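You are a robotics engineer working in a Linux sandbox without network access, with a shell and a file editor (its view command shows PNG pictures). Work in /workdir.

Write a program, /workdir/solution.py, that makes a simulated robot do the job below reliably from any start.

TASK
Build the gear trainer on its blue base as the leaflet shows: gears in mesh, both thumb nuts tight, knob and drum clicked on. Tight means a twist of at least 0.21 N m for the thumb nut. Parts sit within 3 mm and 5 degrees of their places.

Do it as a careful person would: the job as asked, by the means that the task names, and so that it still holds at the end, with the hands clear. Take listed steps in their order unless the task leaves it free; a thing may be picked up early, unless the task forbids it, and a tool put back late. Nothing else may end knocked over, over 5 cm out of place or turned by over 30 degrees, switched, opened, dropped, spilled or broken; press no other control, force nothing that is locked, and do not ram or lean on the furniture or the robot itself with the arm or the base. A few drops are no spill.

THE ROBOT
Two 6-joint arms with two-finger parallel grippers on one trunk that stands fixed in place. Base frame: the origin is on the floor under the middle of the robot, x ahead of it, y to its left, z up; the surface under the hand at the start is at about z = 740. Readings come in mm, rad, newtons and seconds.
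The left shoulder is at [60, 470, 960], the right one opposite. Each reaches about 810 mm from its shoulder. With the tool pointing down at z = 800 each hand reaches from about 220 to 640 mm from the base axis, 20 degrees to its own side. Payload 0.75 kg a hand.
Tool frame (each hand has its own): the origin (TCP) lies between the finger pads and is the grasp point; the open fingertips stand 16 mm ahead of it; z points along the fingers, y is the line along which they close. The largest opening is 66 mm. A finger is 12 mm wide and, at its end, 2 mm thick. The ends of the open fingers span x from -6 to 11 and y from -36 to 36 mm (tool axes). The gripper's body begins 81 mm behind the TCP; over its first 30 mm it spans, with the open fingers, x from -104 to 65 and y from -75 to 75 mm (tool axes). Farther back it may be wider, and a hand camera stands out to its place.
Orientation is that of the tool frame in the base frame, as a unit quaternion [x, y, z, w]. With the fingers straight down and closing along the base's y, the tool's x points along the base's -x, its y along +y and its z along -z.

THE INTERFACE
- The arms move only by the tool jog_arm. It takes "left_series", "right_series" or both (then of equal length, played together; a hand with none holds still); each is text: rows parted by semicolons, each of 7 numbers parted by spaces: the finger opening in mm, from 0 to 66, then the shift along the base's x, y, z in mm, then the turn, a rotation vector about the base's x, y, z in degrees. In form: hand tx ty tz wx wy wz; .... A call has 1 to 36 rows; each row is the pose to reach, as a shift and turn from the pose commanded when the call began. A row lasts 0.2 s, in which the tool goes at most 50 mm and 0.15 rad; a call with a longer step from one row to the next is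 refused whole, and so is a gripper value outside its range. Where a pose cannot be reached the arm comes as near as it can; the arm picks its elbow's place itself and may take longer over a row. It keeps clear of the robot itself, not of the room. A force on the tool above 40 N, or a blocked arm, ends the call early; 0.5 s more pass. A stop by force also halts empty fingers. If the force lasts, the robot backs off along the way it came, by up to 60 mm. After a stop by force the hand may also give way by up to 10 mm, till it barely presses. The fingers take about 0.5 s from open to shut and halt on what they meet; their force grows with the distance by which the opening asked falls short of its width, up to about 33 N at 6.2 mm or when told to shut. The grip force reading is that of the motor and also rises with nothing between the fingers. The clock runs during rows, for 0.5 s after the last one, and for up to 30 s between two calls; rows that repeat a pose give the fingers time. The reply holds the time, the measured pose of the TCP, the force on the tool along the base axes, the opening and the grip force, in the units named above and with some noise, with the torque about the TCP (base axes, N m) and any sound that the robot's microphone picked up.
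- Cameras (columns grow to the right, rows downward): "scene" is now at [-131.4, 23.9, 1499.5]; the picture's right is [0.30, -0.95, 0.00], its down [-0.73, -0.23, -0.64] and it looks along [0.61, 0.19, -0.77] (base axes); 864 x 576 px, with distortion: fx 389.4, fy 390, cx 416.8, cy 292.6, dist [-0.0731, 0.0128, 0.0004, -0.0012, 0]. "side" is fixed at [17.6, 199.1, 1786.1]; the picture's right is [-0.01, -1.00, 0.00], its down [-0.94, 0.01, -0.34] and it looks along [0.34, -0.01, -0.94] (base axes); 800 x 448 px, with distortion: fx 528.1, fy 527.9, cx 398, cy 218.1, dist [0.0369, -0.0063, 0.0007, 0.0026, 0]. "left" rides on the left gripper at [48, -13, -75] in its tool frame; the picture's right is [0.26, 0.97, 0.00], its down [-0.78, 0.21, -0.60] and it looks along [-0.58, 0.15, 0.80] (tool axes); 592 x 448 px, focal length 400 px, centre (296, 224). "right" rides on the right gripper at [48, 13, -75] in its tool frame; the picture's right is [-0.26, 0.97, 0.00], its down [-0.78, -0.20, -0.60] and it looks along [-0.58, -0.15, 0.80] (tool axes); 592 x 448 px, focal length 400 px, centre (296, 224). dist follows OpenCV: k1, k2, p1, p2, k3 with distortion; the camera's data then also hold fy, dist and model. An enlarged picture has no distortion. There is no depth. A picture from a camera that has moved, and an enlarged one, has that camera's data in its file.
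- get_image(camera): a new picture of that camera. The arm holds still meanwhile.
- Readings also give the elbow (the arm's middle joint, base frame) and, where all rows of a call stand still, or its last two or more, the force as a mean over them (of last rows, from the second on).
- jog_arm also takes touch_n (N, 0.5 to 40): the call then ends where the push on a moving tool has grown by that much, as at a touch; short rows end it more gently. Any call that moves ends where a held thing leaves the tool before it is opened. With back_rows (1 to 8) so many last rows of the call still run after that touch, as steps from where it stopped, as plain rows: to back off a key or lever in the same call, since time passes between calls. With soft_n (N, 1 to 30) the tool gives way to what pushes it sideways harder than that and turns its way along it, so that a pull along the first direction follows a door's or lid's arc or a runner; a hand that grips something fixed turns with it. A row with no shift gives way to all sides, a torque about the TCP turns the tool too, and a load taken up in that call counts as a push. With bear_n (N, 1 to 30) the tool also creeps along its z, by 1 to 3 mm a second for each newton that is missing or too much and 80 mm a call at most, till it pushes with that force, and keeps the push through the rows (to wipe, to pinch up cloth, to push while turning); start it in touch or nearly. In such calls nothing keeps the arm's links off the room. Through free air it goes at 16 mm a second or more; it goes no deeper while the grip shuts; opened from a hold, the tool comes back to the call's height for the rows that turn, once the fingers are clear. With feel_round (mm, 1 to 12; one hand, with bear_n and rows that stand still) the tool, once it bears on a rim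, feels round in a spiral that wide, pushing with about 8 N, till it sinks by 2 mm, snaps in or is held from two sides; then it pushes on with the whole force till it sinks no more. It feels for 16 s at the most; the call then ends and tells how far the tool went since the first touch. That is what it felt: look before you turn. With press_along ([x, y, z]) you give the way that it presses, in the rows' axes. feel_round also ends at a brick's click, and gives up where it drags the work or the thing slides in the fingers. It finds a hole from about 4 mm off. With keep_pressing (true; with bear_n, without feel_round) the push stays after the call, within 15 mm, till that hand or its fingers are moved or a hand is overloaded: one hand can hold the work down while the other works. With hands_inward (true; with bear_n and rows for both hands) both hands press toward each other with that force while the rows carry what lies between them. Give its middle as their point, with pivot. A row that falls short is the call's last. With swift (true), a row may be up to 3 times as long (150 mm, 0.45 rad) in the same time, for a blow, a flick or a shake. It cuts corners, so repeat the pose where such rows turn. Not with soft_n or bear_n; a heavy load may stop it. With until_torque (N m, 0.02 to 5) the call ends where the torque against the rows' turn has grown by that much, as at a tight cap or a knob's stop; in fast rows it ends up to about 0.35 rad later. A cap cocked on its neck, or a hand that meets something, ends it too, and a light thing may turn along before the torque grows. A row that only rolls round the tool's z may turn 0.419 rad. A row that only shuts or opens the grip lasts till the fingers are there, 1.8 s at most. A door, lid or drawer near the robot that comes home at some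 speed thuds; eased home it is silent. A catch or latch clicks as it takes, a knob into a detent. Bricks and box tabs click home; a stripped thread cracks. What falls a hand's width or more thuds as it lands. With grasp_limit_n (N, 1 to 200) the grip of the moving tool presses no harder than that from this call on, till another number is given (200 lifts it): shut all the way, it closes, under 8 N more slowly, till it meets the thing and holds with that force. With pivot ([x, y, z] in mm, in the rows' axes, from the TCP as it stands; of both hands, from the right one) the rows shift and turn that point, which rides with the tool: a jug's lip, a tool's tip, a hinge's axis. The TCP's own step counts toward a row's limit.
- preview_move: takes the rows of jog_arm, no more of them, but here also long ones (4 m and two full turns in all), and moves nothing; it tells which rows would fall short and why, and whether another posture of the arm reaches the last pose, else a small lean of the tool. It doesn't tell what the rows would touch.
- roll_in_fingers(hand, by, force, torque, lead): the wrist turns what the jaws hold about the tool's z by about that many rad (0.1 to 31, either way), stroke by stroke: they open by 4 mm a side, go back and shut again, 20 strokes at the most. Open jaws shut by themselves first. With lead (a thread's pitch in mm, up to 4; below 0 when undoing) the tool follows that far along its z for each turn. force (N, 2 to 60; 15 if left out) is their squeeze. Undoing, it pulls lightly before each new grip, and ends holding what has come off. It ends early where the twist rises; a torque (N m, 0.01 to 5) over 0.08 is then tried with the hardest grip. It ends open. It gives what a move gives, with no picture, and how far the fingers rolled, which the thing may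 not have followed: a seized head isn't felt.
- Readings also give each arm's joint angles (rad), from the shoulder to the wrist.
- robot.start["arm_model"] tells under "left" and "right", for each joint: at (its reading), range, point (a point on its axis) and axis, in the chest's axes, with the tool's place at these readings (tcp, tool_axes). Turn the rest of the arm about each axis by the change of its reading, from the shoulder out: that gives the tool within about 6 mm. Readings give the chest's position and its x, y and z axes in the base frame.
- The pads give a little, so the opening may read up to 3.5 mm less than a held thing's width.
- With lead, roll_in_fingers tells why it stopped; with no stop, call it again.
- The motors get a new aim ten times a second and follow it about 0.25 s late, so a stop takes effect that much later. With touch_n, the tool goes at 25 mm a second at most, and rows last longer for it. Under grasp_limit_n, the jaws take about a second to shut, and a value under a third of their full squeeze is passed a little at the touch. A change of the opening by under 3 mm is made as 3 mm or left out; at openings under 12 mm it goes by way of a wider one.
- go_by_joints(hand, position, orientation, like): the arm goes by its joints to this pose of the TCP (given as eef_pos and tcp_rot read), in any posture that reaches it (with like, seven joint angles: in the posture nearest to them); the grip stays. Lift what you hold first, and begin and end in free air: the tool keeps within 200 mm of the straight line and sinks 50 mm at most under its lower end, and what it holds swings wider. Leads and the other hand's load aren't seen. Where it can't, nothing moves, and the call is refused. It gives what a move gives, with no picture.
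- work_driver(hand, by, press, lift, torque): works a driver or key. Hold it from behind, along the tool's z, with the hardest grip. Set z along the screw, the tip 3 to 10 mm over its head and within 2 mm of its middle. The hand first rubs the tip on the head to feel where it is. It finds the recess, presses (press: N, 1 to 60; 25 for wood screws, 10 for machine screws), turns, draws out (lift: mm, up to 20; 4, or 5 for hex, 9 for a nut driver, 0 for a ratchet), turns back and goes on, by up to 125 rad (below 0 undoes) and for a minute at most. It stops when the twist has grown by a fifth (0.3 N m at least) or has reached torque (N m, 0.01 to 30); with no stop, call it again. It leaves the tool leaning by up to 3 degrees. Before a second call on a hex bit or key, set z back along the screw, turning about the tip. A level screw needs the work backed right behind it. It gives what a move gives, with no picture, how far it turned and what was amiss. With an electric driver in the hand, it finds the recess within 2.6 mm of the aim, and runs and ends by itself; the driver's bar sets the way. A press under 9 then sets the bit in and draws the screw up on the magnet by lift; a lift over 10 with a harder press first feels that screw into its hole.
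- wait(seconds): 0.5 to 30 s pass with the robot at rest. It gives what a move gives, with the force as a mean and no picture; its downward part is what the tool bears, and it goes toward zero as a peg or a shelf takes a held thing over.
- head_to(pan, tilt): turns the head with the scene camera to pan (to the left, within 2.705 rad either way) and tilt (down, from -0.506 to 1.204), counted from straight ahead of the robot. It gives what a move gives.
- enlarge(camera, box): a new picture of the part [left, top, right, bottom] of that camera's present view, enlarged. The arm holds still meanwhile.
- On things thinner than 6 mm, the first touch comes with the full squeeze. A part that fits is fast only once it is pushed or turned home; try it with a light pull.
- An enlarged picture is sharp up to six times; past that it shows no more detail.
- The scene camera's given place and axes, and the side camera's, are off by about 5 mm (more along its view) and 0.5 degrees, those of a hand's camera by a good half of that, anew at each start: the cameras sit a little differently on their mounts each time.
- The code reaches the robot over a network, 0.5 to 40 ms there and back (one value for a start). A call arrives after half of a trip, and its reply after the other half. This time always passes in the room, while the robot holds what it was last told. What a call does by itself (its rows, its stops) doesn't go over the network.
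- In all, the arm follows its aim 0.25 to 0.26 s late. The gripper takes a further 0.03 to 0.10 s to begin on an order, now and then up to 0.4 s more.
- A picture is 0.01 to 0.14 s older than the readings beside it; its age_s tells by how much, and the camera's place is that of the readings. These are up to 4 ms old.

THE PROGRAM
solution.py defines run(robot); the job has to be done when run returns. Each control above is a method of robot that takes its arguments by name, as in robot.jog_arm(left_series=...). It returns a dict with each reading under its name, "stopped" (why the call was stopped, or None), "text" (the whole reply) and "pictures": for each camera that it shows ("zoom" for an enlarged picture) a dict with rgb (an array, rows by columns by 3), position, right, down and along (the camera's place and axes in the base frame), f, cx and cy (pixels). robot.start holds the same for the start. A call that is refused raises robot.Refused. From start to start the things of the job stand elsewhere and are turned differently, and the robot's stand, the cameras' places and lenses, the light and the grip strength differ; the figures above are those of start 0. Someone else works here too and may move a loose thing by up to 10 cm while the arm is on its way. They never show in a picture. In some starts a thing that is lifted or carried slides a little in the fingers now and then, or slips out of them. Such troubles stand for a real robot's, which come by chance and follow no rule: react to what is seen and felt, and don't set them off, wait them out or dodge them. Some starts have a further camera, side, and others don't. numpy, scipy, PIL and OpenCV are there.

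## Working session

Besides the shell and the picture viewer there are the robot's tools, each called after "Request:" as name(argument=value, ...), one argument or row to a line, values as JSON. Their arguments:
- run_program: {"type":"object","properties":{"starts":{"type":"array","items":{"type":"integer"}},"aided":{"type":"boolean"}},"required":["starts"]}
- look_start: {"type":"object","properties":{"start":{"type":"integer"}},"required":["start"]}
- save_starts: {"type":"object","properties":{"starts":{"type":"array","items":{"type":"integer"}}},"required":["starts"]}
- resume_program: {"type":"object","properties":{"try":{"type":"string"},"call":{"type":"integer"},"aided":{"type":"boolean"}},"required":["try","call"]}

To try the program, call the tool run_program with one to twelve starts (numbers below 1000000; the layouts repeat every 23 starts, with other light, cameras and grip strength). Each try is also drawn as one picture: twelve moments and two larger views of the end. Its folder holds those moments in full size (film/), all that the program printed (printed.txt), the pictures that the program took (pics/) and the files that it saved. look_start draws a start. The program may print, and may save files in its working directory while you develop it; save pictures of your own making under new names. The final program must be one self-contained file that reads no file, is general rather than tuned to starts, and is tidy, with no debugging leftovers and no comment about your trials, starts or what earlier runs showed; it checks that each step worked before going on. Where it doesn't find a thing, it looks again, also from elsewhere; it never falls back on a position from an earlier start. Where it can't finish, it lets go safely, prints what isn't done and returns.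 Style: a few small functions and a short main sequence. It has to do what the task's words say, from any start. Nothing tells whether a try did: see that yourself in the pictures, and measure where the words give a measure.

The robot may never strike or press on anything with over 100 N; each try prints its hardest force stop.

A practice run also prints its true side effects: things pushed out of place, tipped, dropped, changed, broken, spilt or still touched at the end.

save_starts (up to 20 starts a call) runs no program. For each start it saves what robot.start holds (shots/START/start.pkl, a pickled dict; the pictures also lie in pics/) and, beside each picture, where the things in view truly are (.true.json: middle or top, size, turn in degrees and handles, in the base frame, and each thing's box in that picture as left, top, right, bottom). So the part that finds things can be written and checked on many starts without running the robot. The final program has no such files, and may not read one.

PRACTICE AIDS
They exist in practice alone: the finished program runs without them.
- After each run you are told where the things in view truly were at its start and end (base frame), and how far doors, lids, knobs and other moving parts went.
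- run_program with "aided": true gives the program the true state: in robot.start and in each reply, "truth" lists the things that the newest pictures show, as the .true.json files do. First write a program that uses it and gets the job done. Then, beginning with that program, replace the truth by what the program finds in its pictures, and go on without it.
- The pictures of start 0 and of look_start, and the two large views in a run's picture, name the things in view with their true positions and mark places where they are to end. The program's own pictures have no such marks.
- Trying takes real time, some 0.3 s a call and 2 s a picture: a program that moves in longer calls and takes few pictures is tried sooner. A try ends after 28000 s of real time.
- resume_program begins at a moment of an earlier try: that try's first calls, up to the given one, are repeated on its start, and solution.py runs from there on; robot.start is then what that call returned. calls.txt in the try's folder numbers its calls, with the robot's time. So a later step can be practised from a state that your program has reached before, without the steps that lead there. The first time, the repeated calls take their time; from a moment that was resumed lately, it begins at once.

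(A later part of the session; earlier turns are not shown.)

```bash
cd /workdir; ls; wc -l src/*; cat src/h_job.py
```

```text
dev
exp
old
pics
runs
shots
solution.py
src
start0
   80 src/a_geometry.py
  141 src/b_shapes.py
   77 src/b_things.py
  293 src/c_vision.py
  223 src/d_bench.py
  302 src/e_arm.py
  226 src/f_plan.py
  292 src/g_skills.py
  306 src/h_job.py
 1940 total
# ---------------------------------------------------------------- fastening

THREAD = 1.25       # the studs' pitch
FIRM = (0.36, 0.3, 0.27)    # twists in N m that show a nut tight if read in one, two or three grips


def stand_over(bench, thing, place, opening):
    """Brings the hand that suits best over a place on a fitted part, and looks at it. Gives the arm and its lean."""
    choices = list(product(bench.arms, range(0, 31, 2) if thing.shape is NUT else range(0, 36, 5)))
    tools = [raised(pointing(arm, place, lean), 22) @ shift(*-TIP) for arm, lean in choices]
    costs = [strain(arm, tool[None])[0] + (lean + 5 * min(lean, 8)) * (thing.shape is NUT)
             for (arm, lean), tool in zip(choices, tools)]
    if not np.isfinite(min(costs)):
        raise Failed(f"no hand reaches the {thing.shape.name}")
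    arm, lean = choices[np.argmin(costs)]
    note("over", thing.shape.name, arm.hand, lean, min(costs))  #dev
    park(bench, arm)
    arm.opening = opening
    travel(arm, tools[np.argmin(costs)], Relief(bench.things))
    if look_at(bench, arm, thing, (-4, 0, 4)) is None:
        raise Failed(f"the {thing.shape.name} isn't to be seen on the trainer")
    return arm, lean


@dataclass
class Winder:
    """A hand's way round a nut. Rolls are in degrees, clockwise as seen from above."""
    arm: Arm
    lean: float             # away from the shoulder, as the reach demands
    home: np.ndarray

    def slant(self, roll):
        """The lean, split into a slight tilt of the line between the fingers and a pitch about that line."""
        tilt = min(self.lean, 6) * np.sin(rad(roll))
        return tilt, (self.lean - tilt * np.sin(rad(roll))) / np.cos(rad(roll))

    def at(self, roll, rise):
        tilt, pitch = self.slant(roll)
        place = apply(self.home, (4.5 + rise + 4 * abs(np.sin(rad(pitch)))) * Z)
        return (outward(self.arm.hand, place) @ spin(Z, -roll) @ spin(X, tilt) @ spin(Y, -pitch)
                @ DOWN @ shift(*-TIP))

    @property
    def stroke(self):
        """How far it can roll to either side."""
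        return next((roll - 5 for roll in range(35, 160, 5) if abs(self.slant(roll)[1]) > 32), 155)

    @property
    def roll(self):
        x, y, _ = (inv(outward(self.arm.hand, self.home[:3, 3])) @ self.arm.tool)[:3, 1]
        return np.degrees(np.arctan2(x, y))

    @property
    def twist(self):
        """The twist about the tool's axis, in which only the last joint's friction shows."""
        return -self.arm.reading("ft_torque") @ self.arm.tool[:3, 2]


def twist_home(winder):
    """Twists the held nut on by degrees, till it resists well. Gives the twist that it has borne."""
    arm, borne = winder.arm, winder.twist
    for _ in range(6):
        if borne > FIRM[0]:
            break
        arm.jog([arm.aim @ spin(Z, 1.3)] * 3)
        borne = max(borne, winder.twist)
        note("twist", winder.roll, "T", arm.reading("ft_torque") * 100, "axis", winder.twist * 100, "F", arm.reading("contact_force"), "gap", arm.gap)  #dev
    return borne


def screw_on(winder, nut):
    """Turns the held nut till the stroke is at its end or the nut resists. Gives the twist that it has borne."""
    arm, home = winder.arm, winder.home
    seated = (nut.frame - home)[2, 3] < 0.4
    while arm.gap > 24:
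        if seated and (borne := twist_home(winder)) > 0.13:
            return borne
        start, height = winder.roll, (nut.frame - home)[2, 3]
        if start > winder.stroke - 8:
            break
        turns = np.cumsum(np.minimum(0.3 * np.arange(1, 22) ** 1.7, 7.5 if height > 2 else 4.5))
        free = arm.follow([winder.at(start + turned, height - 1.5 - THREAD * turned / 360)
                           for turned in np.unique(np.minimum(turns, winder.stroke - start))], TOUCH, until_torque=0.15)
        nut.frame = raised(home, max(height - THREAD * (winder.roll - start) / 360, 0))
        note("stroke", start, "to", winder.roll, "height", height, "felt", apply(inv(home) @ arm.tool, TIP) - 4.5 * Z, "T", arm.reading("ft_torque") * 100, "axis", winder.twist * 100, "F", arm.reading("contact_force"), "gap", arm.gap, "free", free)  #dev
        seated = not free or winder.twist > 0.17 or (nut.frame - home)[2, 3] < 0.1
    return 0.0


def tighten(bench, nut, home):
    """Turns a nut down its stud, stroke by stroke. Tells whether it ends on the bridge and tight."""
    arm, lean = stand_over(bench, nut, apply(nut.frame, 4.5 * Z), 42)
    winder, twists, tight, held = Winder(arm, lean, home), [], False, True
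    while held and not tight and len(twists) < 8 + 1100 / winder.stroke:
        height = (nut.frame - home)[2, 3]
        share = (-0.32, 0, -0.58, 0.26)[len(twists) % 4] if any(twists) or height < 0.3 else -1     # mid rolls grip best
        rolls = np.linspace(winder.roll, share * winder.stroke, int(abs(winder.roll - share * winder.stroke)) // 8 + 3)
        arm.follow([winder.at(roll, height + 5) for roll in rolls])
        home_in(arm, winder.at(rolls[-1], height), 1.6)
        arm.set_fingers(0)
        twists.append(screw_on(winder, nut))
        tight, held = any(sum(twist > least for twist in twists) > k for k, least in enumerate(FIRM)), arm.gap > 24
        arm.set_fingers(42)
    arm.move(raised(arm.tool, 20), 8)
    seen = look_at(bench, arm, nut, (-3, 0, 3))
    note("FAST", tight, np.array(twists) * 100, "counted", (nut.frame - home)[2, 3], "seen", seen and (seen.frame - home)[:3, 3])  #dev
    return tight and seen is not None and min(seen.frame[2, 3], nut.frame[2, 3]) < home[2, 3] + 2.5


def click_on(bench, cap, home):
    """Presses on the knob or the drum with the shut fingers, harder and harder, till it snaps on."""
    def snapped():
        return any(norm(place - cap.heart) < 40 for arm in bench.arms for place in arm.snaps)

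    if not snapped():
        top = apply(cap.frame, 17 * Z)
        arm, lean = stand_over(bench, cap, top, WIDE)
        lowest = TIP + 5 * X * (lean > 0)           # leaning fingers press with the edge of their tips
        tool = pointing(arm, top, lean) @ shift(*-lowest)
        arm.set_fingers(0)
        home_in(arm, raised(tool, 5), 1.2)
        for force in (0, 8, 15, 21, 26, 30, 36, 46):
            free = arm.move(raised(tool, -3), 2, -force * Z)
            note("push", force, apply(arm.tool, lowest) - top, arm.reading("contact_force"), arm.reply["stopped"])  #dev
            if snapped() or not free:
                break
        arm.move(raised(tool, 20), 5, TOUCH)
    return snapped()


# ---------------------------------------------------------------- the job

MOST_TROUBLES = 10      # in one step


@dataclass
class Step:
    shape: Shape
    y: float                    # along the base
    z: float                    # to which the part's underside sinks without force
    meets: float                # the height at which it meets its hole or shaft
    fasten: callable = None
    home: float = None          # the height at which it is fast
    fitted: Thing = None

    def part(self, bench):
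        return Thing(self.shape, bench.base.frame @ shift(0, self.y, self.z))


def leaflet_steps():
    return [
        *(Step(BUSH, y, 9, 18) for y in (0, PITCH, -PITCH)),
        Step(WHITE, 0, 10, 26), Step(RED, PITCH, 10, 26), Step(GREEN, -PITCH, 10, 26),
        *(Step(PILLAR, y, 18, 85.3) for y in (STUD, -STUD)),
        Step(BRIDGE, 0, 61, 85.3),
        Step(BUSH, 0, 62, 82), Step(BUSH, PITCH, 62, 95), Step(BUSH, -PITCH, 62, 95),
        *(Step(NUT, y, 78.5, 85.3, tighten, 71) for y in (STUD, -STUD)),
        Step(KNOB, PITCH, 83.5, 95, click_on, 82.5), Step(DRUM, -PITCH, 83.5, 95, click_on, 82.5),
    ]


def move_to_wait(bench, thing, todo):
    """Takes a part to where it can wait for its turn. Tells whether there was a way."""
    its_turn = max(k for k, step in enumerate(todo) if step.shape is thing.shape)
    *later, part = (step.part(bench) for step in todo[:its_turn + 1])
    leg = plan(bench, thing, part.frame, later)
    note("WAIT", thing.shape.name, thing.heart, leg.arm.hand, leg.cost, leg.target[:3, 3])  #dev
    if np.isfinite(leg.cost):
        pick(bench, leg)
        set_down(bench, leg.arm, leg.target)
    return np.isfinite(leg.cost)


def fetch(bench, todo):
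    """Gets the next step's part into a hand that can fit it, by as many changes of grip as that takes."""
    part = todo[0].part(bench)
    for _ in range(8):
        if not bench.loose(part.shape):
            raise Failed(f"no {part.shape.name} is to be found")
        leg = min((plan(bench, thing, part.frame) for thing in bench.loose(part.shape)), key=lambda leg: leg.cost)
        note("LEG", part.shape.name, todo[0].y, leg.thing.heart, "tilt", leg.thing.tilt, leg.arm.hand, leg.cost, "last" if leg.last else leg.target[:3, 3], "lean", angle(leg.tool[:3, 2], -Z) * np.sign(leg.tool[2, 0]), "slack", leg.slack)  #dev
        if not np.isfinite(leg.cost):
            obstacles = filter(None, (in_the_way(bench, thing) for thing in bench.loose(part.shape)))
            if not any(move_to_wait(bench, obstacle, todo) for obstacle in obstacles):
                break
            continue
        pick(bench, leg)
        if leg.last:
            return leg.arm
        set_down(bench, leg.arm, leg.target)
    raise Failed(f"no hand can bring the {part.shape.name} to its place")


def check_place(bench, arm, step, rises=(0,)):
    """Looks whether a step's part is in its place, and notes it as fitted, as still loose or as missing."""
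    part = step.part(bench)
    seen = look_at(bench, arm, part, rises)
    if seen and ((rise := (seen.heart - part.heart)[2]) > -5 or seen.tilt > 10):
        aside = norm((seen.heart - part.heart)[:2])
        seen.loose = aside > 2.5 or seen.tilt > 4 or rise > (4 if step.fasten else 2.5)
        note("NOT HOME" if seen.loose else "DONE", step.shape.name, aside, rise, seen.tilt)  #dev
        step.fitted = None if seen.loose else part
        bench.things.append(step.fitted or seen)


def fit_part(bench, todo):
    """Puts the next step's part in its place, after fetching any parts that it would shut in."""
    step, part = todo[0], todo[0].part(bench)
    for thing in list(shut_in_by(bench, part)):
        if obstacle := in_the_way(bench, thing):
            move_to_wait(bench, obstacle, todo)
        move_to_wait(bench, thing, todo)
    arm = fetch(bench, todo)
    bench.things.remove(release(bench, arm, insert(bench, arm, part.frame, step.meets - step.z)))
    check_place(bench, arm, step)
    if not step.fitted:
        raise Failed(f"the {step.shape.name} isn't in its place")


def fasten_part(bench, step):
    home = bench.base.frame @ shift(0, step.y, step.home)
    if not step.fasten(bench, step.fitted, home):
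        raise Failed(f"the {step.shape.name} isn't fast")
    step.fitted.frame = home


def empty_hands(bench):
    for arm in bench.arms:
        if arm.load:
            set_aside(bench, arm)


def dig_out(bench, done, todo):
    """Takes fitted parts off again, the last first, as long as they shut in a part that has fallen among them."""
    for thing in bench.loose():
        while done and not done[-1].fasten and not todo[0].fitted and is_shut_in(bench, thing):
            todo.insert(0, done.pop())
            part, todo[0].fitted = todo[0].fitted, None
            part.loose = True
            note("DIG", part.shape.name, "for", thing.shape.name, thing.heart)  #dev
            move_to_wait(bench, part, todo)


def recover(bench, step):
    """Empties the hands and finds lost parts, which may also have dropped into their place."""
    empty_hands(bench)
    if bench.missing(step.shape) and not step.fitted:
        part = step.part(bench)
        if arm := look_from_over(bench, part.heart, (90, 120, 150)):
            check_place(bench, arm, step, np.arange(0, step.meets - step.z + 3, 4))
    if any(map(bench.missing, PARTS)):
        look_round(bench)


def build(bench, todo):
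    """Works the steps off the list, trying each of them several times."""
    done, troubles = [], 0
    done = getattr(bench, "done", done)  #dev
    while todo:
        checkpoint(bench, todo)  #dev
        try:
            if troubles:
                recover(bench, todo[0])
                dig_out(bench, done, todo)
            if not todo[0].fitted:
                fit_part(bench, todo)
            if todo[0].fasten:
                fasten_part(bench, todo[0])
            done.append(todo.pop(0))
            troubles = 0
        except (Failed, bench.robot.Refused) as trouble:
            print("Trying again:", trouble)
            note("TROUBLE", trouble)  #dev
            troubles += 1
            if troubles > MOST_TROUBLES:
                raise


def get_ready(bench):
    """Clears the view, finds the base and the parts, and calibrates both arms against the base."""
    for arm in bench.arms:
        arm.move(parked(arm), 28)
    bench.find_fixtures()
    bench.survey()
    for arm in bench.arms:
        calibrate(bench, arm)
    if any(map(bench.missing, PARTS)):
        look_round(bench)


def withdraw(bench):
    """Puts down whatever is still held, and takes the hands clear."""
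    for action in (empty_hands, empty_hands, park, park):
        with suppress(Failed, bench.robot.Refused):
            action(bench)


def run(robot):
    bench, todo = Bench(robot, [Arm(robot, hand) for hand in HANDS]), leaflet_steps()
    try:
        get_ready(bench)
        build(bench, todo)
    except (Failed, robot.Refused) as trouble:
        print(f"Not finished, as {trouble}. Still to do:", ", ".join(step.shape.name for step in todo))
    withdraw(bench)
    bench.zoom(bench.base.heart, (70, 150, 110))  #dev
```

```bash
cd /workdir; cat src/e_arm.py
```

```text
# ---------------------------------------------------------------- an arm

UPPER_ARM, FOREARM, HAND, KINK = 305.85, 300.0, 199.75, 0.19595
DOWN = pose(np.diag([-1.0, 1.0, -1.0]))
WIDE = 66.0
TIP = np.array([3.4, 0, 16.2])                                  # the middle of the fingertips, in the tool frame
STIFFNESS = np.array([43, 265, 227, 10.4, 37, 10.4]) * 1000     # of the joints, in N mm to the radian
END_STOPS = np.array([3, 1.212, 3.05, 3, 2.15, 3])              # joint angles that are never commanded past
LOWEST = np.array([-2.9, -1.7, 0.2 + KINK, -2, 0.2, -2.85])     # the joint angles that it works between
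HIGHEST = np.array([2.9, 1.205, 3, 2, 2.1, 2.85])
FIXED = spread([0.05, 0.05, 0.05, 0.02, 0.02, 0.02])
ASKEW = spread([8, 8, 10, 10, 10, 10])
WANDER = spread([0.5, 0.5, 0.5, 0.15, 0.15, 0.15])              # what joint offsets don't explain of the tool's pose
PLAY = block_diag(np.diag(rad([0.4, 0.4, 0.4, 1.5, 1.5, 1.5]) ** 2), 4 * np.eye(3), WANDER)    # in a strange posture


def shoulder(hand):
    return np.array([60.0, -470.0 * SIDE[hand], 960.0])


def outward(hand, place):
    """The frame at a place whose x points level away from the shoulder."""
    return shift(*place) @ spin(Z, np.degrees(np.arctan2(*(place - shoulder(hand))[1::-1])))


def forward(hand, joints, about=None):
    """The tool's pose at the joint angles, and the shift and turn that each joint gives to a point."""
    roll, frame, points, axes = SIDE[hand] * Z, pose(place=shoulder(hand)), [], []
    links = zip((roll, Y, Y, roll, Y, roll), joints + (0, KINK, -KINK, 0, 0, 0), (0, UPPER_ARM, FOREARM, 0, 0, HAND))
    for axis, turned, length in links:
        points.append(frame[:3, 3])
        axes.append(frame[:3, :3] @ axis)
        frame = frame @ pose(turn(axis * turned)) @ shift(0, 0, length)
    about = frame[:3, 3] if about is None else about
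    return frame, np.c_[np.cross(axes, about - np.array(points)), axes].T


def inverse(hand, tools):
    """The joint angles for tool poses. The elbow comes out nearly straight where they are out of reach."""
    x, y, z = (tools[..., :3, 3] - HAND * tools[..., :3, 2] - shoulder(hand)).T
    cos = np.clip((x * x + y * y + z * z - UPPER_ARM ** 2 - FOREARM ** 2) / (2 * UPPER_ARM * FOREARM), -1, 0.995)
    swing, bend = np.arctan2(y, x), np.arccos(cos)
    dip = np.arctan2(np.hypot(x, y), z) - np.arctan2(FOREARM * np.sin(bend), UPPER_ARM + FOREARM * cos)
    forearm = Rotation.from_euler("ZY", np.stack([swing, dip + bend], -1)).as_matrix()
    wrist = (forearm.swapaxes(-1, -2) @ tools[..., :3, :3]).T
    joints = [swing, dip - KINK, bend + KINK, np.arctan2(wrist[2, 1], wrist[2, 0]),
              np.arccos(np.clip(wrist[2, 2], -1, 1)), np.arctan2(wrist[1, 2], -wrist[0, 2])]
    return np.stack(joints, -1) * np.array([SIDE[hand], 1, 1, SIDE[hand], 1, SIDE[hand]])


def aim_for(hand, joints, heading, force=(0, 0, 0)):
    """The pose to command so that the joints arrive, in spite of their sag and friction, and push with a force."""
    tool, slopes = forward(hand, joints)
    levers = forward(hand, joints, apply(tool, -110 * Z))[1][2] / 1000
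    sag = levers * (0, 45, 30, 170, -50, 0)
    friction = np.array([1.8, max(-35 * levers[1] - 3, 9), 5.1, 1, 2.3, 0.5])
    aim = joints + (sag + friction * heading) / 1000 + force @ slopes[:3] / STIFFNESS
    return forward(hand, np.minimum(aim, END_STOPS))[0]


def finger_sections(gap):
    """The cross sections of both fingers at the tip, the knuckle and the root."""
    sections = [(-1.6, 8.4, 0, 1.85, 16.2), (-18.2, 18.2, 4.5, 23.1, -32.5), (-25, 25, 5, 25, -62)]
    finger = np.array([[(x0, y0, z), (x1, y0, z), (x1, y1, z), (x0, y1, z)] for x0, x1, y0, y1, z in sections])
    return [(finger + gap / 2 * Y) * (1, side, 1) for side in (-1, 1)]


def fingers_shape(gap):
    shape = Shape("fingers")
    for tip, knuckle, root in finger_sections(gap):
        inward = -np.sign(tip[2, 1]) * Y
        shape.line(tip[0], knuckle[0], inward, inward, 1.5).line(tip[0], tip[1], inward, inward, 0.8)
        shape.line(tip[2], knuckle[2], X, X, 1.5).line(tip[1], tip[2], X, X, 0.5).solid(np.r_[tip, knuckle, root])
    return shape


def between(start, end, shares):
    step = step_between(start, end, start[:3, 3])
    return [nudged(start, step * share, start[:3, 3]) for share in shares]


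def eased(count):
    return np.sin(np.arange(1, count + 1) / count * np.pi / 2) ** 2


class Arm:
    """Moves one arm in the bench's frame. Its camera keeps a Kalman estimate of the readings' errors."""

    def __init__(self, robot, hand):
        self.robot, self.hand, side = robot, hand, SIDE[hand]
        self.errors = np.zeros(15)          # joint offsets, shift of the bench, and what is left at the tool
        self.doubt = block_diag(np.diag(rad([0.8, 0.8, 0.8, 2.5, 2.5, 2.5]) ** 2), 144 * np.eye(3), WANDER)
        axes = [[-0.256 * side, -0.776, -0.576], [0.967, -0.206 * side, -0.153 * side], [0, -0.596, 0.803]]
        self.mount = pose(Rotation.from_matrix(axes).as_matrix(), (48, 13 * side, -74.5))
        self.opening, self.load = WIDE, None            # a held thing's frame is given in the tool frame
        self.snaps, self.misses = [], []                # where the tool was at each snap, and each pick that failed
        self.joints = None
        self.read(robot.start)
        self.aim = self.heading = self.unsure = None
        self.reset_aim()

    def reset_aim(self):
        """Takes the commanded pose to be the one that holds the arm where it is."""
        self.heading, self.unsure = np.zeros(6), 100.0
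        self.aim = aim_for(self.hand, self.joints, self.heading)

    def read(self, reply):
        self.reply = reply
        place, quaternion = self.reading("eef_pos"), self.reading("tcp_rot")
        joints = inverse(self.hand, pose(Rotation.from_quat(quaternion).as_matrix(), place))
        kept = 1.0 if self.joints is None else np.exp(-norm(joints - self.joints) / 0.25)
        fading = np.r_[np.ones(9), np.full(6, min(kept, 0.97))]
        self.joints, self.errors = joints, self.errors * fading
        self.doubt = self.doubt * np.outer(fading, fading)
        self.doubt[9:, 9:] += (1 - fading[-1] ** 2) * WANDER
        if any("snap" in line for line in reply.get("text", "").splitlines() if line.startswith("heard")):
            self.snaps.append(self.tool[:3, 3])

    def reading(self, name):
        return np.array(self.reply[f"{self.hand}_{name}"])

    @property
    def tool(self):
        tool = shift(*self.errors[6:9]) @ forward(self.hand, self.joints + self.errors[:6])[0]
        return nudged(tool, self.errors[9:], tool[:3, 3])

    @property
    def gap(self):
        return float(self.reading("finger_gap"))

    @property
    def held(self):
        return replace(self.load, frame=self.tool @ self.load.frame)

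    def joints_for(self, tools):
        tools = np.array(tools)
        tools[..., :3, :3] = turn(-self.errors[12:]) @ tools[..., :3, :3]
        tools[..., :3, 3] -= self.errors[6:9] + self.errors[9:12]
        return inverse(self.hand, tools) - self.errors[:6]

    def jog(self, aims, **options):
        """Plays commanded poses as rows. Tells whether they ran to their end."""
        for first in range(0, len(aims), 22):
            batch = aims[first:first + 22]
            steps = [step_between(self.aim, aim, self.aim[:3, 3]) for aim in batch]
            rows = "; ".join(" ".join(f"{v:.3f}" for v in (self.opening, *s[:3], *np.degrees(s[3:]))) for s in steps)
            self.read(self.robot.jog_arm(**{f"{self.hand}_series": rows}, **options))
            self.aim = batch[-1]
            halted = self.reply["stopped"] or "out of reach" in self.reply["text"]
            if halted:
                self.reset_aim()
            if self.load and self.gap < 5:
                name, self.load = self.load.shape.name, None
                raise Failed(f"the {name} slipped out of the fingers")
            if halted:
                return False
        return True

    def follow(self, tools, force=None, **options):
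        """Runs through poses. Without a force the way is free, so a miss is put down to the aim."""
        aims, first = [self.aim], self.joints
        last = first
        for joints in self.joints_for(tools):
            moves = abs(joints - last) > (0.0006, 0.001, 0.002, 0.002, 0.002, 0.002)
            self.heading, last = np.where(moves, np.sign(joints - last), self.heading), np.where(moves, joints, last)
            aim = aim_for(self.hand, joints, self.heading, np.zeros(3) if force is None else force)
            step = step_between(aims[-1], aim, aims[-1][:3, 3])
            count = int(max(norm(step[:3]) / 48, norm(step[3:]) / 0.14)) + 1
            aims += between(aims[-1], aim, np.arange(1, count + 1) / count)
        heading = self.heading  #dev
        done = self.jog(aims[1:] + aims[-1:], **options)
        miss = step_between(tools[-1], self.tool, tools[-1][:3, 3])
        note("move", self.hand, "free" if force is None else force, "miss", miss * (1, 1, 1, 57.3, 57.3, 57.3), "q", (joints - self.joints) * 1000, "hd", heading.astype(int), "F", self.reading("contact_force"), "gap", self.reading("finger_gap"), self.reply["stopped"] or "", level=2)  #dev
        record(self.hand, first, joints, inverse(self.hand, aim), self.joints, heading, force is None, self.reading('contact_force'), self.reading('ft_torque'), self.load and self.load.shape.name, len(aims), miss, self.unsure)  #dev
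        if done and force is None and (joints < END_STOPS).all() and joints[2] > LOWEST[2] - 0.05:
            self.unsure += 0.2 + (norm(joints - first) / 0.3) ** 2
            self.unsure /= 1 + self.unsure
            self.aim = nudged(self.aim, self.unsure * miss, self.aim[:3, 3])
        return done

    def move(self, target, pace=20.0, force=None, **options):
        """Goes straight to a pose, by pace mm to a row."""
        step = step_between(self.tool, target, self.tool[:3, 3])
        count = int(max(norm(step[:3]) / pace, norm(step[3:]) / 0.07)) + 2
        return self.follow(between(self.tool, target, eased(count)), force, **options)

    def set_fingers(self, opening, **options):
        self.opening = min(opening, WIDE)
        self.jog([self.aim] * 3, **options)

    def view(self):
        picture = self.robot.get_image(camera=self.hand)["pictures"][self.hand]
        return View(picture, self.tool @ self.mount)

    def blockers(self):
        fingers = Thing(fingers_shape(self.gap), self.tool)
        return [fingers, self.held] if self.load else [fingers]

    def find_mount(self, views):
        """Finds how the camera sits on the hand, by the outline of the open fingers."""
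        fingers = Thing(fingers_shape(self.gap), np.eye(4))
        fingers.shape.solids = []
        for view in views:
            view.frame = self.mount
        guesses = [replace(fingers, frame=shift(*self.mount[:3, 2] * farther)) for farther in range(-12, 13, 3)]
        doubt = spread([4, 4, 4, 0.3, 0.3, 0.3])
        match = best(fit(views, slide(view, guess, 10).thing, doubt, prior=fingers, reaches=(8, 5, 3, 2, 1.2))
                     for view, guess in product(views, guesses))
        note("mount", self.hand, match.score, match.thing.frame[:3, 3])  #dev
        self.mount = inv(match.thing.frame) @ self.mount

    def slopes(self, point):
        """How a point that rides with the tool shifts and turns with each of the errors."""
        lever = np.eye(6)
        lever[:3, 3:] = np.cross(np.eye(3), point - self.tool[:3, 3]).T
        joints = forward(self.hand, self.joints + self.errors[:6], point - self.errors[6:9])[1]
        return np.c_[joints, np.eye(6, 3), lever]

    def locate(self, view, thing, doubt, others, span=0.0):
        """Finds a thing in this hand's view, allowing for the doubt about its pose and about the tool's."""
        view.frame, slopes = self.tool @ self.mount, self.slopes(thing.heart)
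        own = slopes @ self.doubt @ slopes.T
        blockers = self.blockers() + [other for other in others if other is not thing]
        span = max(span, 2.5 * np.sqrt(np.trace((own + doubt)[:3, :3])))
        guesses = scattered(view, thing, own + doubt if doubt is ASKEW else own)
        rough = ranked(slide(view, guess, span, blockers) for guess in guesses)
        starts = [(start, (10, 6, 4, 2, 1.5, 1.2)[0 if span > 8 else 2:]) for start in rough[:5]]
        match = best(fit([view], start.thing, own + doubt, blockers, thing, reaches)
                     for start, reaches in [*starts, (rough[0], (2.5, 1.5, 1.2))])
        note("sight", self.hand, thing.shape.name, "span", span, "rough", rough[0].score, "score", match.score, "n", match.count, "tilt", match.thing.tilt, "off", step_between(thing.frame, match.thing.frame, thing.heart) * (1, 1, 1, 57.3, 57.3, 57.3), picture=(view, [match.thing], blockers))  #dev
        return match

    def learn(self, view, thing, doubt, match):
        """Corrects the tool's pose by where a thing was found. Gives the thing as it is then seen."""
        tool, slopes = self.tool, self.slopes(thing.heart)
        expected = slopes @ self.doubt @ slopes.T + doubt
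        gain = self.doubt @ slopes.T @ inv(expected)
        self.errors = self.errors + gain @ step_between(match.thing.frame, thing.frame, thing.heart)
        self.doubt = self.doubt - gain @ (expected - match.doubt) @ gain.T
        view.frame = self.tool @ self.mount
        return replace(thing, frame=self.tool @ inv(tool) @ match.thing.frame)

    def sight(self, view, thing, doubt, others, least=0.28):
        """Finds a thing and corrects the tool's pose by it. The match lacks a thing if it's poor."""
        match = self.locate(view, thing, doubt, others)
        return replace(match, thing=self.learn(view, thing, doubt, match) if match.score > least else None)

    def take_bearing(self, view, things):
        """Corrects the tool's pose by the base, and by the fitted bridge if little of the base shows."""
        for mark in (thing for thing in things if thing.shape in (BASE, BRIDGE) and not thing.loose):
            doubt = FIXED if mark.shape is BASE else 60 * FIXED
            match = self.sight(view, mark, doubt, things)
            if match.count > 90:
                if match.score < 0.5:       # the arm may be much farther off than thought
                    self.doubt = self.doubt + PLAY
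                    if not self.sight(view, mark, doubt, things, max(match.score, 0.25) + 0.2).thing:
                        self.doubt = self.doubt - PLAY
                return

    def find_part(self, view, guesses, doubt, others, span):
        """Finds a part near one of its guessed poses, also if it's upside down or askew. Gives it as seen, or None."""
        blockers, found = others + self.blockers(), []
        guess = likeliest(view, guesses, max(0.6 * span, 3), blockers, 1.1)
        ways, twins = [guess, flipped(guess)], [other for other in others if other.shape is guess.shape]
        for leeway, way in product((doubt, ASKEW), ways[:1 + (180 in guess.shape.tilts)]):
            least = 0.45 if guess.shape is BRIDGE else 0.3 if way is guess else 0.5
            if leeway is ASKEW:
                plain = max((match.score for match, _, used in found if used is doubt), default=0)
                if plain > 0.45 * (view.scale(guess.heart) > 3):        # only a close look tells a slight lean
                    break
                least = max(plain + 0.2, 0.55)
            match = self.locate(view, way, leeway, others, span)
            glare = way is guess and leeway is doubt and match.score > SURE
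            if (match.score > least and nearest([guess, *twins], match.thing.heart) is guess
                    and has_its_colour(view, match.thing, blockers, glare)
                    and all(match.thing.strays(earlier.thing, 10) for earlier, *_ in found)):
                found.append((match, way, leeway))
        if found:
            match, way, leeway = max(found, key=lambda entry: entry[0].evidence + 12 * (entry[1] is guess))
            return self.learn(view, way, leeway, match)

    def sight_load(self, view, others):
        """Checks how the held thing sits in the fingers, and finds it again if it has slid. Tells if it was seen."""
        held, blockers, tip = self.held, self.blockers()[:1] + others, apply(self.tool, TIP)
        snug = spread([0.15, 0.1, 0.15, 0.25, 0.3, 3], self.tool)
        match = fit([view], held, snug, blockers)
        first = match.score  #dev
        if match.score < 0.5 and held.shape in GEARS:
            held = likeliest(view, lookalikes(held), 3, blockers, 1.1)
            match = best([match, fit([view], held, snug, blockers)])
        for degrees in (0, -8, 8, -16, 16, -24, 24)[:1 if match.score > 0.5 else None]:
            guess = replace(held, frame=nudged(held.frame, np.r_[0, 0, 0, self.tool[:3, 1] * rad(degrees)], tip))
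            slid = fit([view], slide(view, guess, 10, blockers).thing, spread([3, 0.4, 3, 1.5, 5, 4], self.tool),
                       blockers, guess, (8, 5, 3, 2, 1.5, 1.2))
            tipped = angle(held.frame[:3, 2], slid.thing.frame[:3, 2])
            match = best([match, replace(slid, score=slid.score - 0.1 - tipped / 350)])
        note("load", self.hand, held.shape.name, "first", first, "score", match.score, "off (tool)", np.kron(np.eye(2), self.tool[:3, :3].T) @ step_between(held.frame, match.thing.frame, held.heart) * (1, 1, 1, 57.3, 57.3, 57.3), picture=(view, [match.thing], blockers))  #dev
        if match.score > 0.2:
            self.load = replace(held, frame=inv(self.tool) @ match.thing.frame)
        return match.score > 0.2
```

```bash
cd /workdir; sed -n 1,2000p runs/041_start41/log.txt | grep -n -E "stroke|twist|FAST|over nut|over " | cut -c1-220 | head -120; ls runs/041_start41 | head -50
```

```text
461:c363 t968 over thumb nut right 22 64.09
470:c370 t988 stroke -54.61 to 54.25 height 7.50 felt [-1.1  0.8  7.5] T [14. -1. 18.] axis 8.15 F [-14.8 -17.5   1.3] gap 26.20 free True
474:c375 t1002 stroke -54.79 to 54.02 height 7.12 felt [-0.   0.5  8.6] T [ 0.  2. 19.] axis 16.25 F [-7.1 -8.3  2.4] gap 27.00 free True
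478:c380 t1018 stroke -54.78 to 53.73 height 6.74 felt [ 0.7  0.3 10.7] T [ 2.  0. 17.] axis 13.37 F [-14.  -15.6   3. ] gap 26.40 free True
482:c385 t1032 stroke -54.99 to 53.79 height 6.37 felt [0.4 0.3 8.5] T [ 6.  2. 19.] axis 13.07 F [-14.1 -16.7   3.1] gap 27.00 free True
488:c392 t1047 stroke -54.97 to 53.71 height 5.99 felt [1.4 0.  9.6] T [ 7.  0. 19.] axis 12.36 F [-5.8 -7.2  3.2] gap 26.50 free True
494:c399 t1067 stroke -54.83 to 53.74 height 5.61 felt [-0.7  0.8  6.4] T [-5.  8. 16.] axis 16.68 F [-15.1 -17.4   3.5] gap 26.50 free True
498:c404 t1085 stroke -55.00 to 53.66 height 5.24 felt [-0.   0.7  5.7] T [-11.   2.  22.] axis 24.56 F [-14.2 -16.9   2.5] gap 26.50 free True
499:c405 t1086 twist 54.00 T [-25. -11.  23.] axis 32.07 F [-13.2 -15.2   2.5] gap 26.50
500:c406 t1087 twist 55.52 T [-12.   4.  22.] axis 25.21 F [-14.2 -17.    1.4] gap 26.70
501:c407 t1088 twist 56.72 T [-52.  38.  -9.] axis 22.04 F [2.  4.2 4.2] gap 26.70
502:c408 t1089 twist 58.05 T [-58.  39. -11.] axis 23.54 F [3.7 6.3 3.5] gap 26.70
503:c409 t1090 twist 59.05 T [-57.  42.  -8.] axis 25.60 F [ 0.4 -0.7  3. ] gap 26.70
504:c410 t1092 twist 60.47 T [-56.  43. -10.] axis 23.49 F [4.  5.4 3.9] gap 26.90
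510:c417 t1106 stroke 14.49 to 54.58 height 4.86 felt [0.8 0.4 5.5] T [ 22. -11.  18.] axis 3.19 F [-14.6 -16.2   1.3] gap 27.00 free True
514:c422 t1119 stroke -17.55 to 53.92 height 4.72 felt [1.2 0.4 5.4] T [-1.  5. 21.] axis 18.60 F [-13.7 -16.5   1.7] gap 26.70 free True
515:c423 t1120 twist 54.37 T [-22. -13.  24.] axis 31.18 F [-12.  -15.1   1.7] gap 26.70
516:c424 t1122 twist 55.91 T [-54.  42. -11.] axis 21.50 F [4.8 7.  3.5] gap 26.90
517:c425 t1123 twist 57.09 T [-9.  4. 23.] axis 24.49 F [-11.2 -13.6   1.1] gap 26.90
518:c426 t1124 twist 57.99 T [-28.  -5.  21.] axis 32.25 F [-11.4 -13.2   2.2] gap 26.90
519:c427 t1125 twist 59.06 T [-56.  11.   4.] axis 33.58 F [-6.3 -6.5  3.2] gap 26.90
520:c428 t1126 twist 60.48 T [-56.  43. -10.] axis 23.67 F [3.8 5.8 3.2] gap 26.90
526:c431 t1130 FAST True [ 0.   0.   0.   0.   0.   0.  32.1  0.  33.6] counted 4.47 seen [-0.  -0.   5.2]
529:c431 t1130 over thumb nut right 22 64.07
540:c440 t1151 stroke -54.99 to 53.91 height 4.47 felt [-0.7  0.7  3.8] T [-5.  9. 16.] axis 16.72 F [-2.4 -3.1  3.8] gap 26.40 free True
544:c445 t1167 stroke -54.79 to 53.53 height 4.09 felt [0.1 0.3 6.2] T [ 3. -5. 15.] axis 10.92 F [-13.7 -17.6   4.3] gap 27.00 free True
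548:c450 t1182 stroke -55.06 to 53.68 height 3.72 felt [0.7 0.1 6.8] T [ 5.  5. 15.] axis 10.31 F [-0.7 -1.5  3.7] gap 26.40 free True
552:c455 t1198 stroke -55.12 to 53.75 height 3.34 felt [0.4 0.4 5.5] T [ 4. -5. 19.] axis 13.75 F [-11.7 -14.5   1.2] gap 27.00 free True
556:c460 t1214 stroke -54.95 to 53.58 height 2.96 felt [0.3 0.  5. ] T [ 2.  8. 18.] axis 14.57 F [-3.  -3.6  1.7] gap 26.40 free True
560:c465 t1228 stroke -55.01 to 53.38 height 2.58 felt [0.3 0.2 5.4] T [-2. -2. 20.] axis 17.92 F [-12.4 -15.    3.3] gap 26.90 free True
561:c466 t1229 twist 54.78 T [-49.  36.  -8.] axis 21.00 F [-0.8  0.   5.6] gap 26.90
562:c467 t1230 twist 55.61 T [-20.   8.  12.] axis 21.16 F [-3.9 -3.1  5.8] gap 26.90
563:c468 t1232 twist 56.96 T [-14.  -1.  22.] axis 25.98 F [-5.2 -5.5  4.5] gap 26.90
564:c469 t1233 twist 57.80 T [-27.  17.   6.] axis 20.28 F [-3.9 -5.8  5.2] gap 26.90
565:c470 t1234 twist 59.24 T [-57.  38.  -9.] axis 24.55 F [1.  2.3 6. ] gap 27.00
566:c471 t1235 twist 60.06 T [-30.  23.   2.] axis 18.78 F [-3.5 -3.3  4.7] gap 27.00
570:c476 t1250 stroke -31.92 to 53.67 height 2.21 felt [0.9 0.3 4.4] T [-9.  6. 16.] axis 18.66 F [-12.5 -15.2   3. ] gap 26.40 free True
571:c477 t1252 twist 54.07 T [-59.  25.  -4.] axis 29.10 F [-1.1 -0.8  4.6] gap 26.40
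572:c478 t1253 twist 55.24 T [-35.  -8.  25.] axis 39.10 F [-15.2 -17.2   3. ] gap 26.40
578:c481 t1255 FAST True [ 0.   0.   0.   0.   0.  26.  39.1] counted 1.91 seen [-0.1 -0.   2.8]
609:c498 t1283 over thumb nut right 0 0.05
618:c505 t1305 stroke -155.02 to -26.04 height 7.50 felt [ 0.2 -0.4  6.2] T [-12.  -6.   3.] axis 3.05 F [-11.3  -5.2   3.6] gap 26.40 free True
620:c506 t1310 stroke -26.04 to 103.05 height 7.05 felt [ 0.3 -0.1  5.6] T [-17.  53.   5.] axis 5.40 F [16.4  8.  -2.3] gap 26.40 free True
622:c507 t1314 stroke 103.05 to 154.19 height 6.60 felt [ 0.2 -0.2  5.6] T [ 16. -23.   0.] axis -0.11 F [ 5.8  2.8 -6.8] gap 26.40 free True
626:c513 t1335 stroke -155.36 to -26.04 height 6.43 felt [ 0.4 -0.1  6.3] T [-29.  24.   5.] axis 5.07 F [-0.7 -1.1  5.7] gap 26.90 free True
628:c514 t1340 stroke -26.04 to 103.47 height 5.98 felt [ 0.5 -0.2  5.4] T [10. -6.  2.] axis 1.92 F [10.9  5.6 -4.8] gap 26.90 free True
630:c515 t1343 stroke 103.47 to 154.60 height 5.53 felt [ 0.4 -0.4  5.2] T [-36.  19.   9.] axis 9.20 F [17.9  7.2 -3.1] gap 26.90 free True
635:c522 t1365 stroke -155.26 to -25.93 height 5.35 felt [ 0.6 -0.1  5.4] T [-29.  23.   5.] axis 5.01 F [-7.7 -3.7  3.4] gap 26.70 free True
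637:c523 t1370 stroke -25.93 to 103.48 height 4.90 felt [ 0.3 -0.3  4.6] T [ 14. -18.   3.] axis 3.01 F [5.  2.6 0.1] gap 26.50 free True
639:c524 t1374 stroke 103.48 to 154.34 height 4.45 felt [ 0.  -0.3  4.4] T [-28.   4.  10.] axis 10.20 F [12.3  5.2 -0.1] gap 26.50 free True
643:c530 t1397 stroke -155.15 to -26.31 height 4.28 felt [0.9 0.6 3.2] T [-30.  19.  10.] axis 10.18 F [-3.   0.   1.5] gap 26.20 free True
645:c531 t1402 stroke -26.31 to 102.88 height 3.83 felt [ 0.6 -0.9  2.6] T [ 2. -2.  3.] axis 2.97 F [14.3  7.2 -3.9] gap 26.20 free True
647:c532 t1406 stroke 102.88 to 154.33 height 3.38 felt [-0.2 -1.   2.4] T [-22. -27.  10.] axis 10.00 F [11.8  5.2 -3.3] gap 26.20 free True
652:c538 t1423 stroke -155.28 to -121.31 height 3.20 felt [-0.5  0.3  1.8] T [-18.  43.  -6.] axis -5.92 F [8.1 3.5 1.4] gap 26.70 free False
653:c539 t1424 twist -120.81 T [  3. -34.   7.] axis 6.97 F [-7.8 -4.6 -2.1] gap 26.70
654:c540 t1425 twist -119.72 T [  1. -28.   8.] axis 7.97 F [-9.  -3.7 -2.7] gap 26.70
655:c541 t1426 twist -118.41 T [  2. -29.  10.] axis 9.94 F [-8.8 -3.9 -2.5] gap 26.70
656:c542 t1428 twist -117.07 T [  3. -27.   7.] axis 7.01 F [-6.  -1.9 -4.1] gap 26.70
657:c543 t1429 twist -115.84 T [ -2. -25.  11.] axis 11.03 F [-6.9 -2.7 -3.4] gap 26.70
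658:c544 t1430 twist -114.53 T [ -6. -18.  13.] axis 13.00 F [-6.4 -1.7 -4.3] gap 26.70
660:c545 t1436 stroke -114.53 to 14.18 height 3.08 felt [ 1.3 -0.2  1.1] T [-34.  11.   9.] axis 9.25 F [8.4 3.5 8.6] gap 26.70 free True
662:c546 t1441 stroke 14.18 to 143.14 height 2.64 felt [-0.1 -1.1  0.8] T [ 10. -31.   4.] axis 3.59 F [ 5.1  3.1 -4.6] gap 26.50 free True
664:c547 t1444 stroke 143.14 to 154.58 height 2.19 felt [-0.4 -1.   0.6] T [14. 23.  4.] axis 3.98 F [10.7  4.1 -3.9] gap 26.50 free True
669:c553 t1459 stroke -155.50 to -153.33 height 2.15 felt [-1.  -0.2  1.6] T [  3. -16.  -9.] axis -9.00 F [8.7 4.4 3.3] gap 26.90 free False
670:c554 t1460 twist -153.33 T [  8. -37.   5.] axis 4.99 F [-5.3 -1.5 -1.3] gap 26.90
671:c555 t1461 twist -151.72 T [-24.  38.   3.] axis 3.02 F [10.8  5.5  3.2] gap 26.90
672:c556 t1462 twist -150.80 T [ -5. -37.  12.] axis 11.92 F [-5.2 -1.5 -1.9] gap 26.90
673:c557 t1463 twist -149.42 T [ -6. -25.   7.] axis 6.95 F [-4.8 -2.  -1.3] gap 26.90
674:c558 t1464 twist -147.93 T [-14. -21.   7.] axis 6.95 F [-5.  -2.4 -2.9] gap 26.90
675:c559 t1466 twist -146.55 T [-15. -20.   6.] axis 5.96 F [-5.  -1.6 -2.5] gap 26.90
677:c560 t1471 stroke -146.55 to -17.94 height 2.14 felt [1.5 0.7 1.1] T [-21.  16.   2.] axis 2.05 F [-3.  -1.1  6.5] gap 26.90 free True
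679:c561 t1476 stroke -17.94 to 63.88 height 1.69 felt [ 1.4 -1.2  0.7] T [ 16. -30.   8.] axis 7.66 F [ 8.4  2.9 -6.5] gap 26.90 free True
681:c562 t1482 stroke 63.88 to 145.66 height 1.41 felt [-0.2 -1.5  0.4] T [-21. -19.   7.] axis 6.94 F [11.   4.5 -1.8] gap 26.90 free True
683:c563 t1485 stroke 145.66 to 154.18 height 1.13 felt [-0.3 -1.4  0.4] T [-4. 34.  4.] axis 4.29 F [ 8.   2.6 11.5] gap 26.90 free True
688:c570 t1508 stroke -155.16 to -72.71 height 1.10 felt [ 0.5 -1.1  0.5] T [-19.  44.  10.] axis 9.93 F [ 0.6 -0.9  6.2] gap 26.40 free True
690:c571 t1513 stroke -72.71 to 9.69 height 0.81 felt [-0.4 -0.4  0.1] T [-26.  14.   8.] axis 8.07 F [-1.1 -0.7  7.9] gap 26.40 free True
692:c572 t1518 stroke 9.69 to 92.22 height 0.52 felt [ 0.2  0.5 -0.4] T [ 12. -31.   4.] axis 3.88 F [ 4.3  1.5 -4.2] gap 26.40 free True
694:c573 t1523 stroke 92.22 to 151.61 height 0.24 felt [ 0.9  0.3 -0.5] T [-15.  33.  55.] axis 55.27 F [16.4  5.9 -3.2] gap 26.40 free True
700:c576 t1526 FAST True [ 0.   0.   0.   0.   0.   0.  55.3] counted 0.03 seen [ 0.5 -0.   1.2]
734:c597 t1560 over knob right 20 0.81
783:c626 t1606 over drum right 10 0.09
calls.txt
ck0000.pkl
ck0049.pkl
ck0074.pkl
ck0101.pkl
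ck0135.pkl
ck0166.pkl
ck0194.pkl
ck0218.pkl
ck0245.pkl
ck0294.pkl
ck0339.pkl
ck0431.pkl
ck0481.pkl
ck0576.pkl
ck0607.pkl
film
film.png
log.txt
moves.pkl
ov001.jpg
ov002.jpg
ov003.jpg
ov004.jpg
ov005.jpg
ov006.jpg
ov007.jpg
ov008.jpg
ov009.jpg
ov010.jpg
ov011.jpg
ov012.jpg
ov013.jpg
ov014.jpg
ov015.jpg
ov016.jpg
ov017.jpg
ov018.jpg
ov019.jpg
ov020.jpg
ov021.jpg
ov022.jpg
ov023.jpg
ov024.jpg
ov025.jpg
ov026.jpg
ov027.jpg
ov028.jpg
ov029.jpg
ov030.jpg
```

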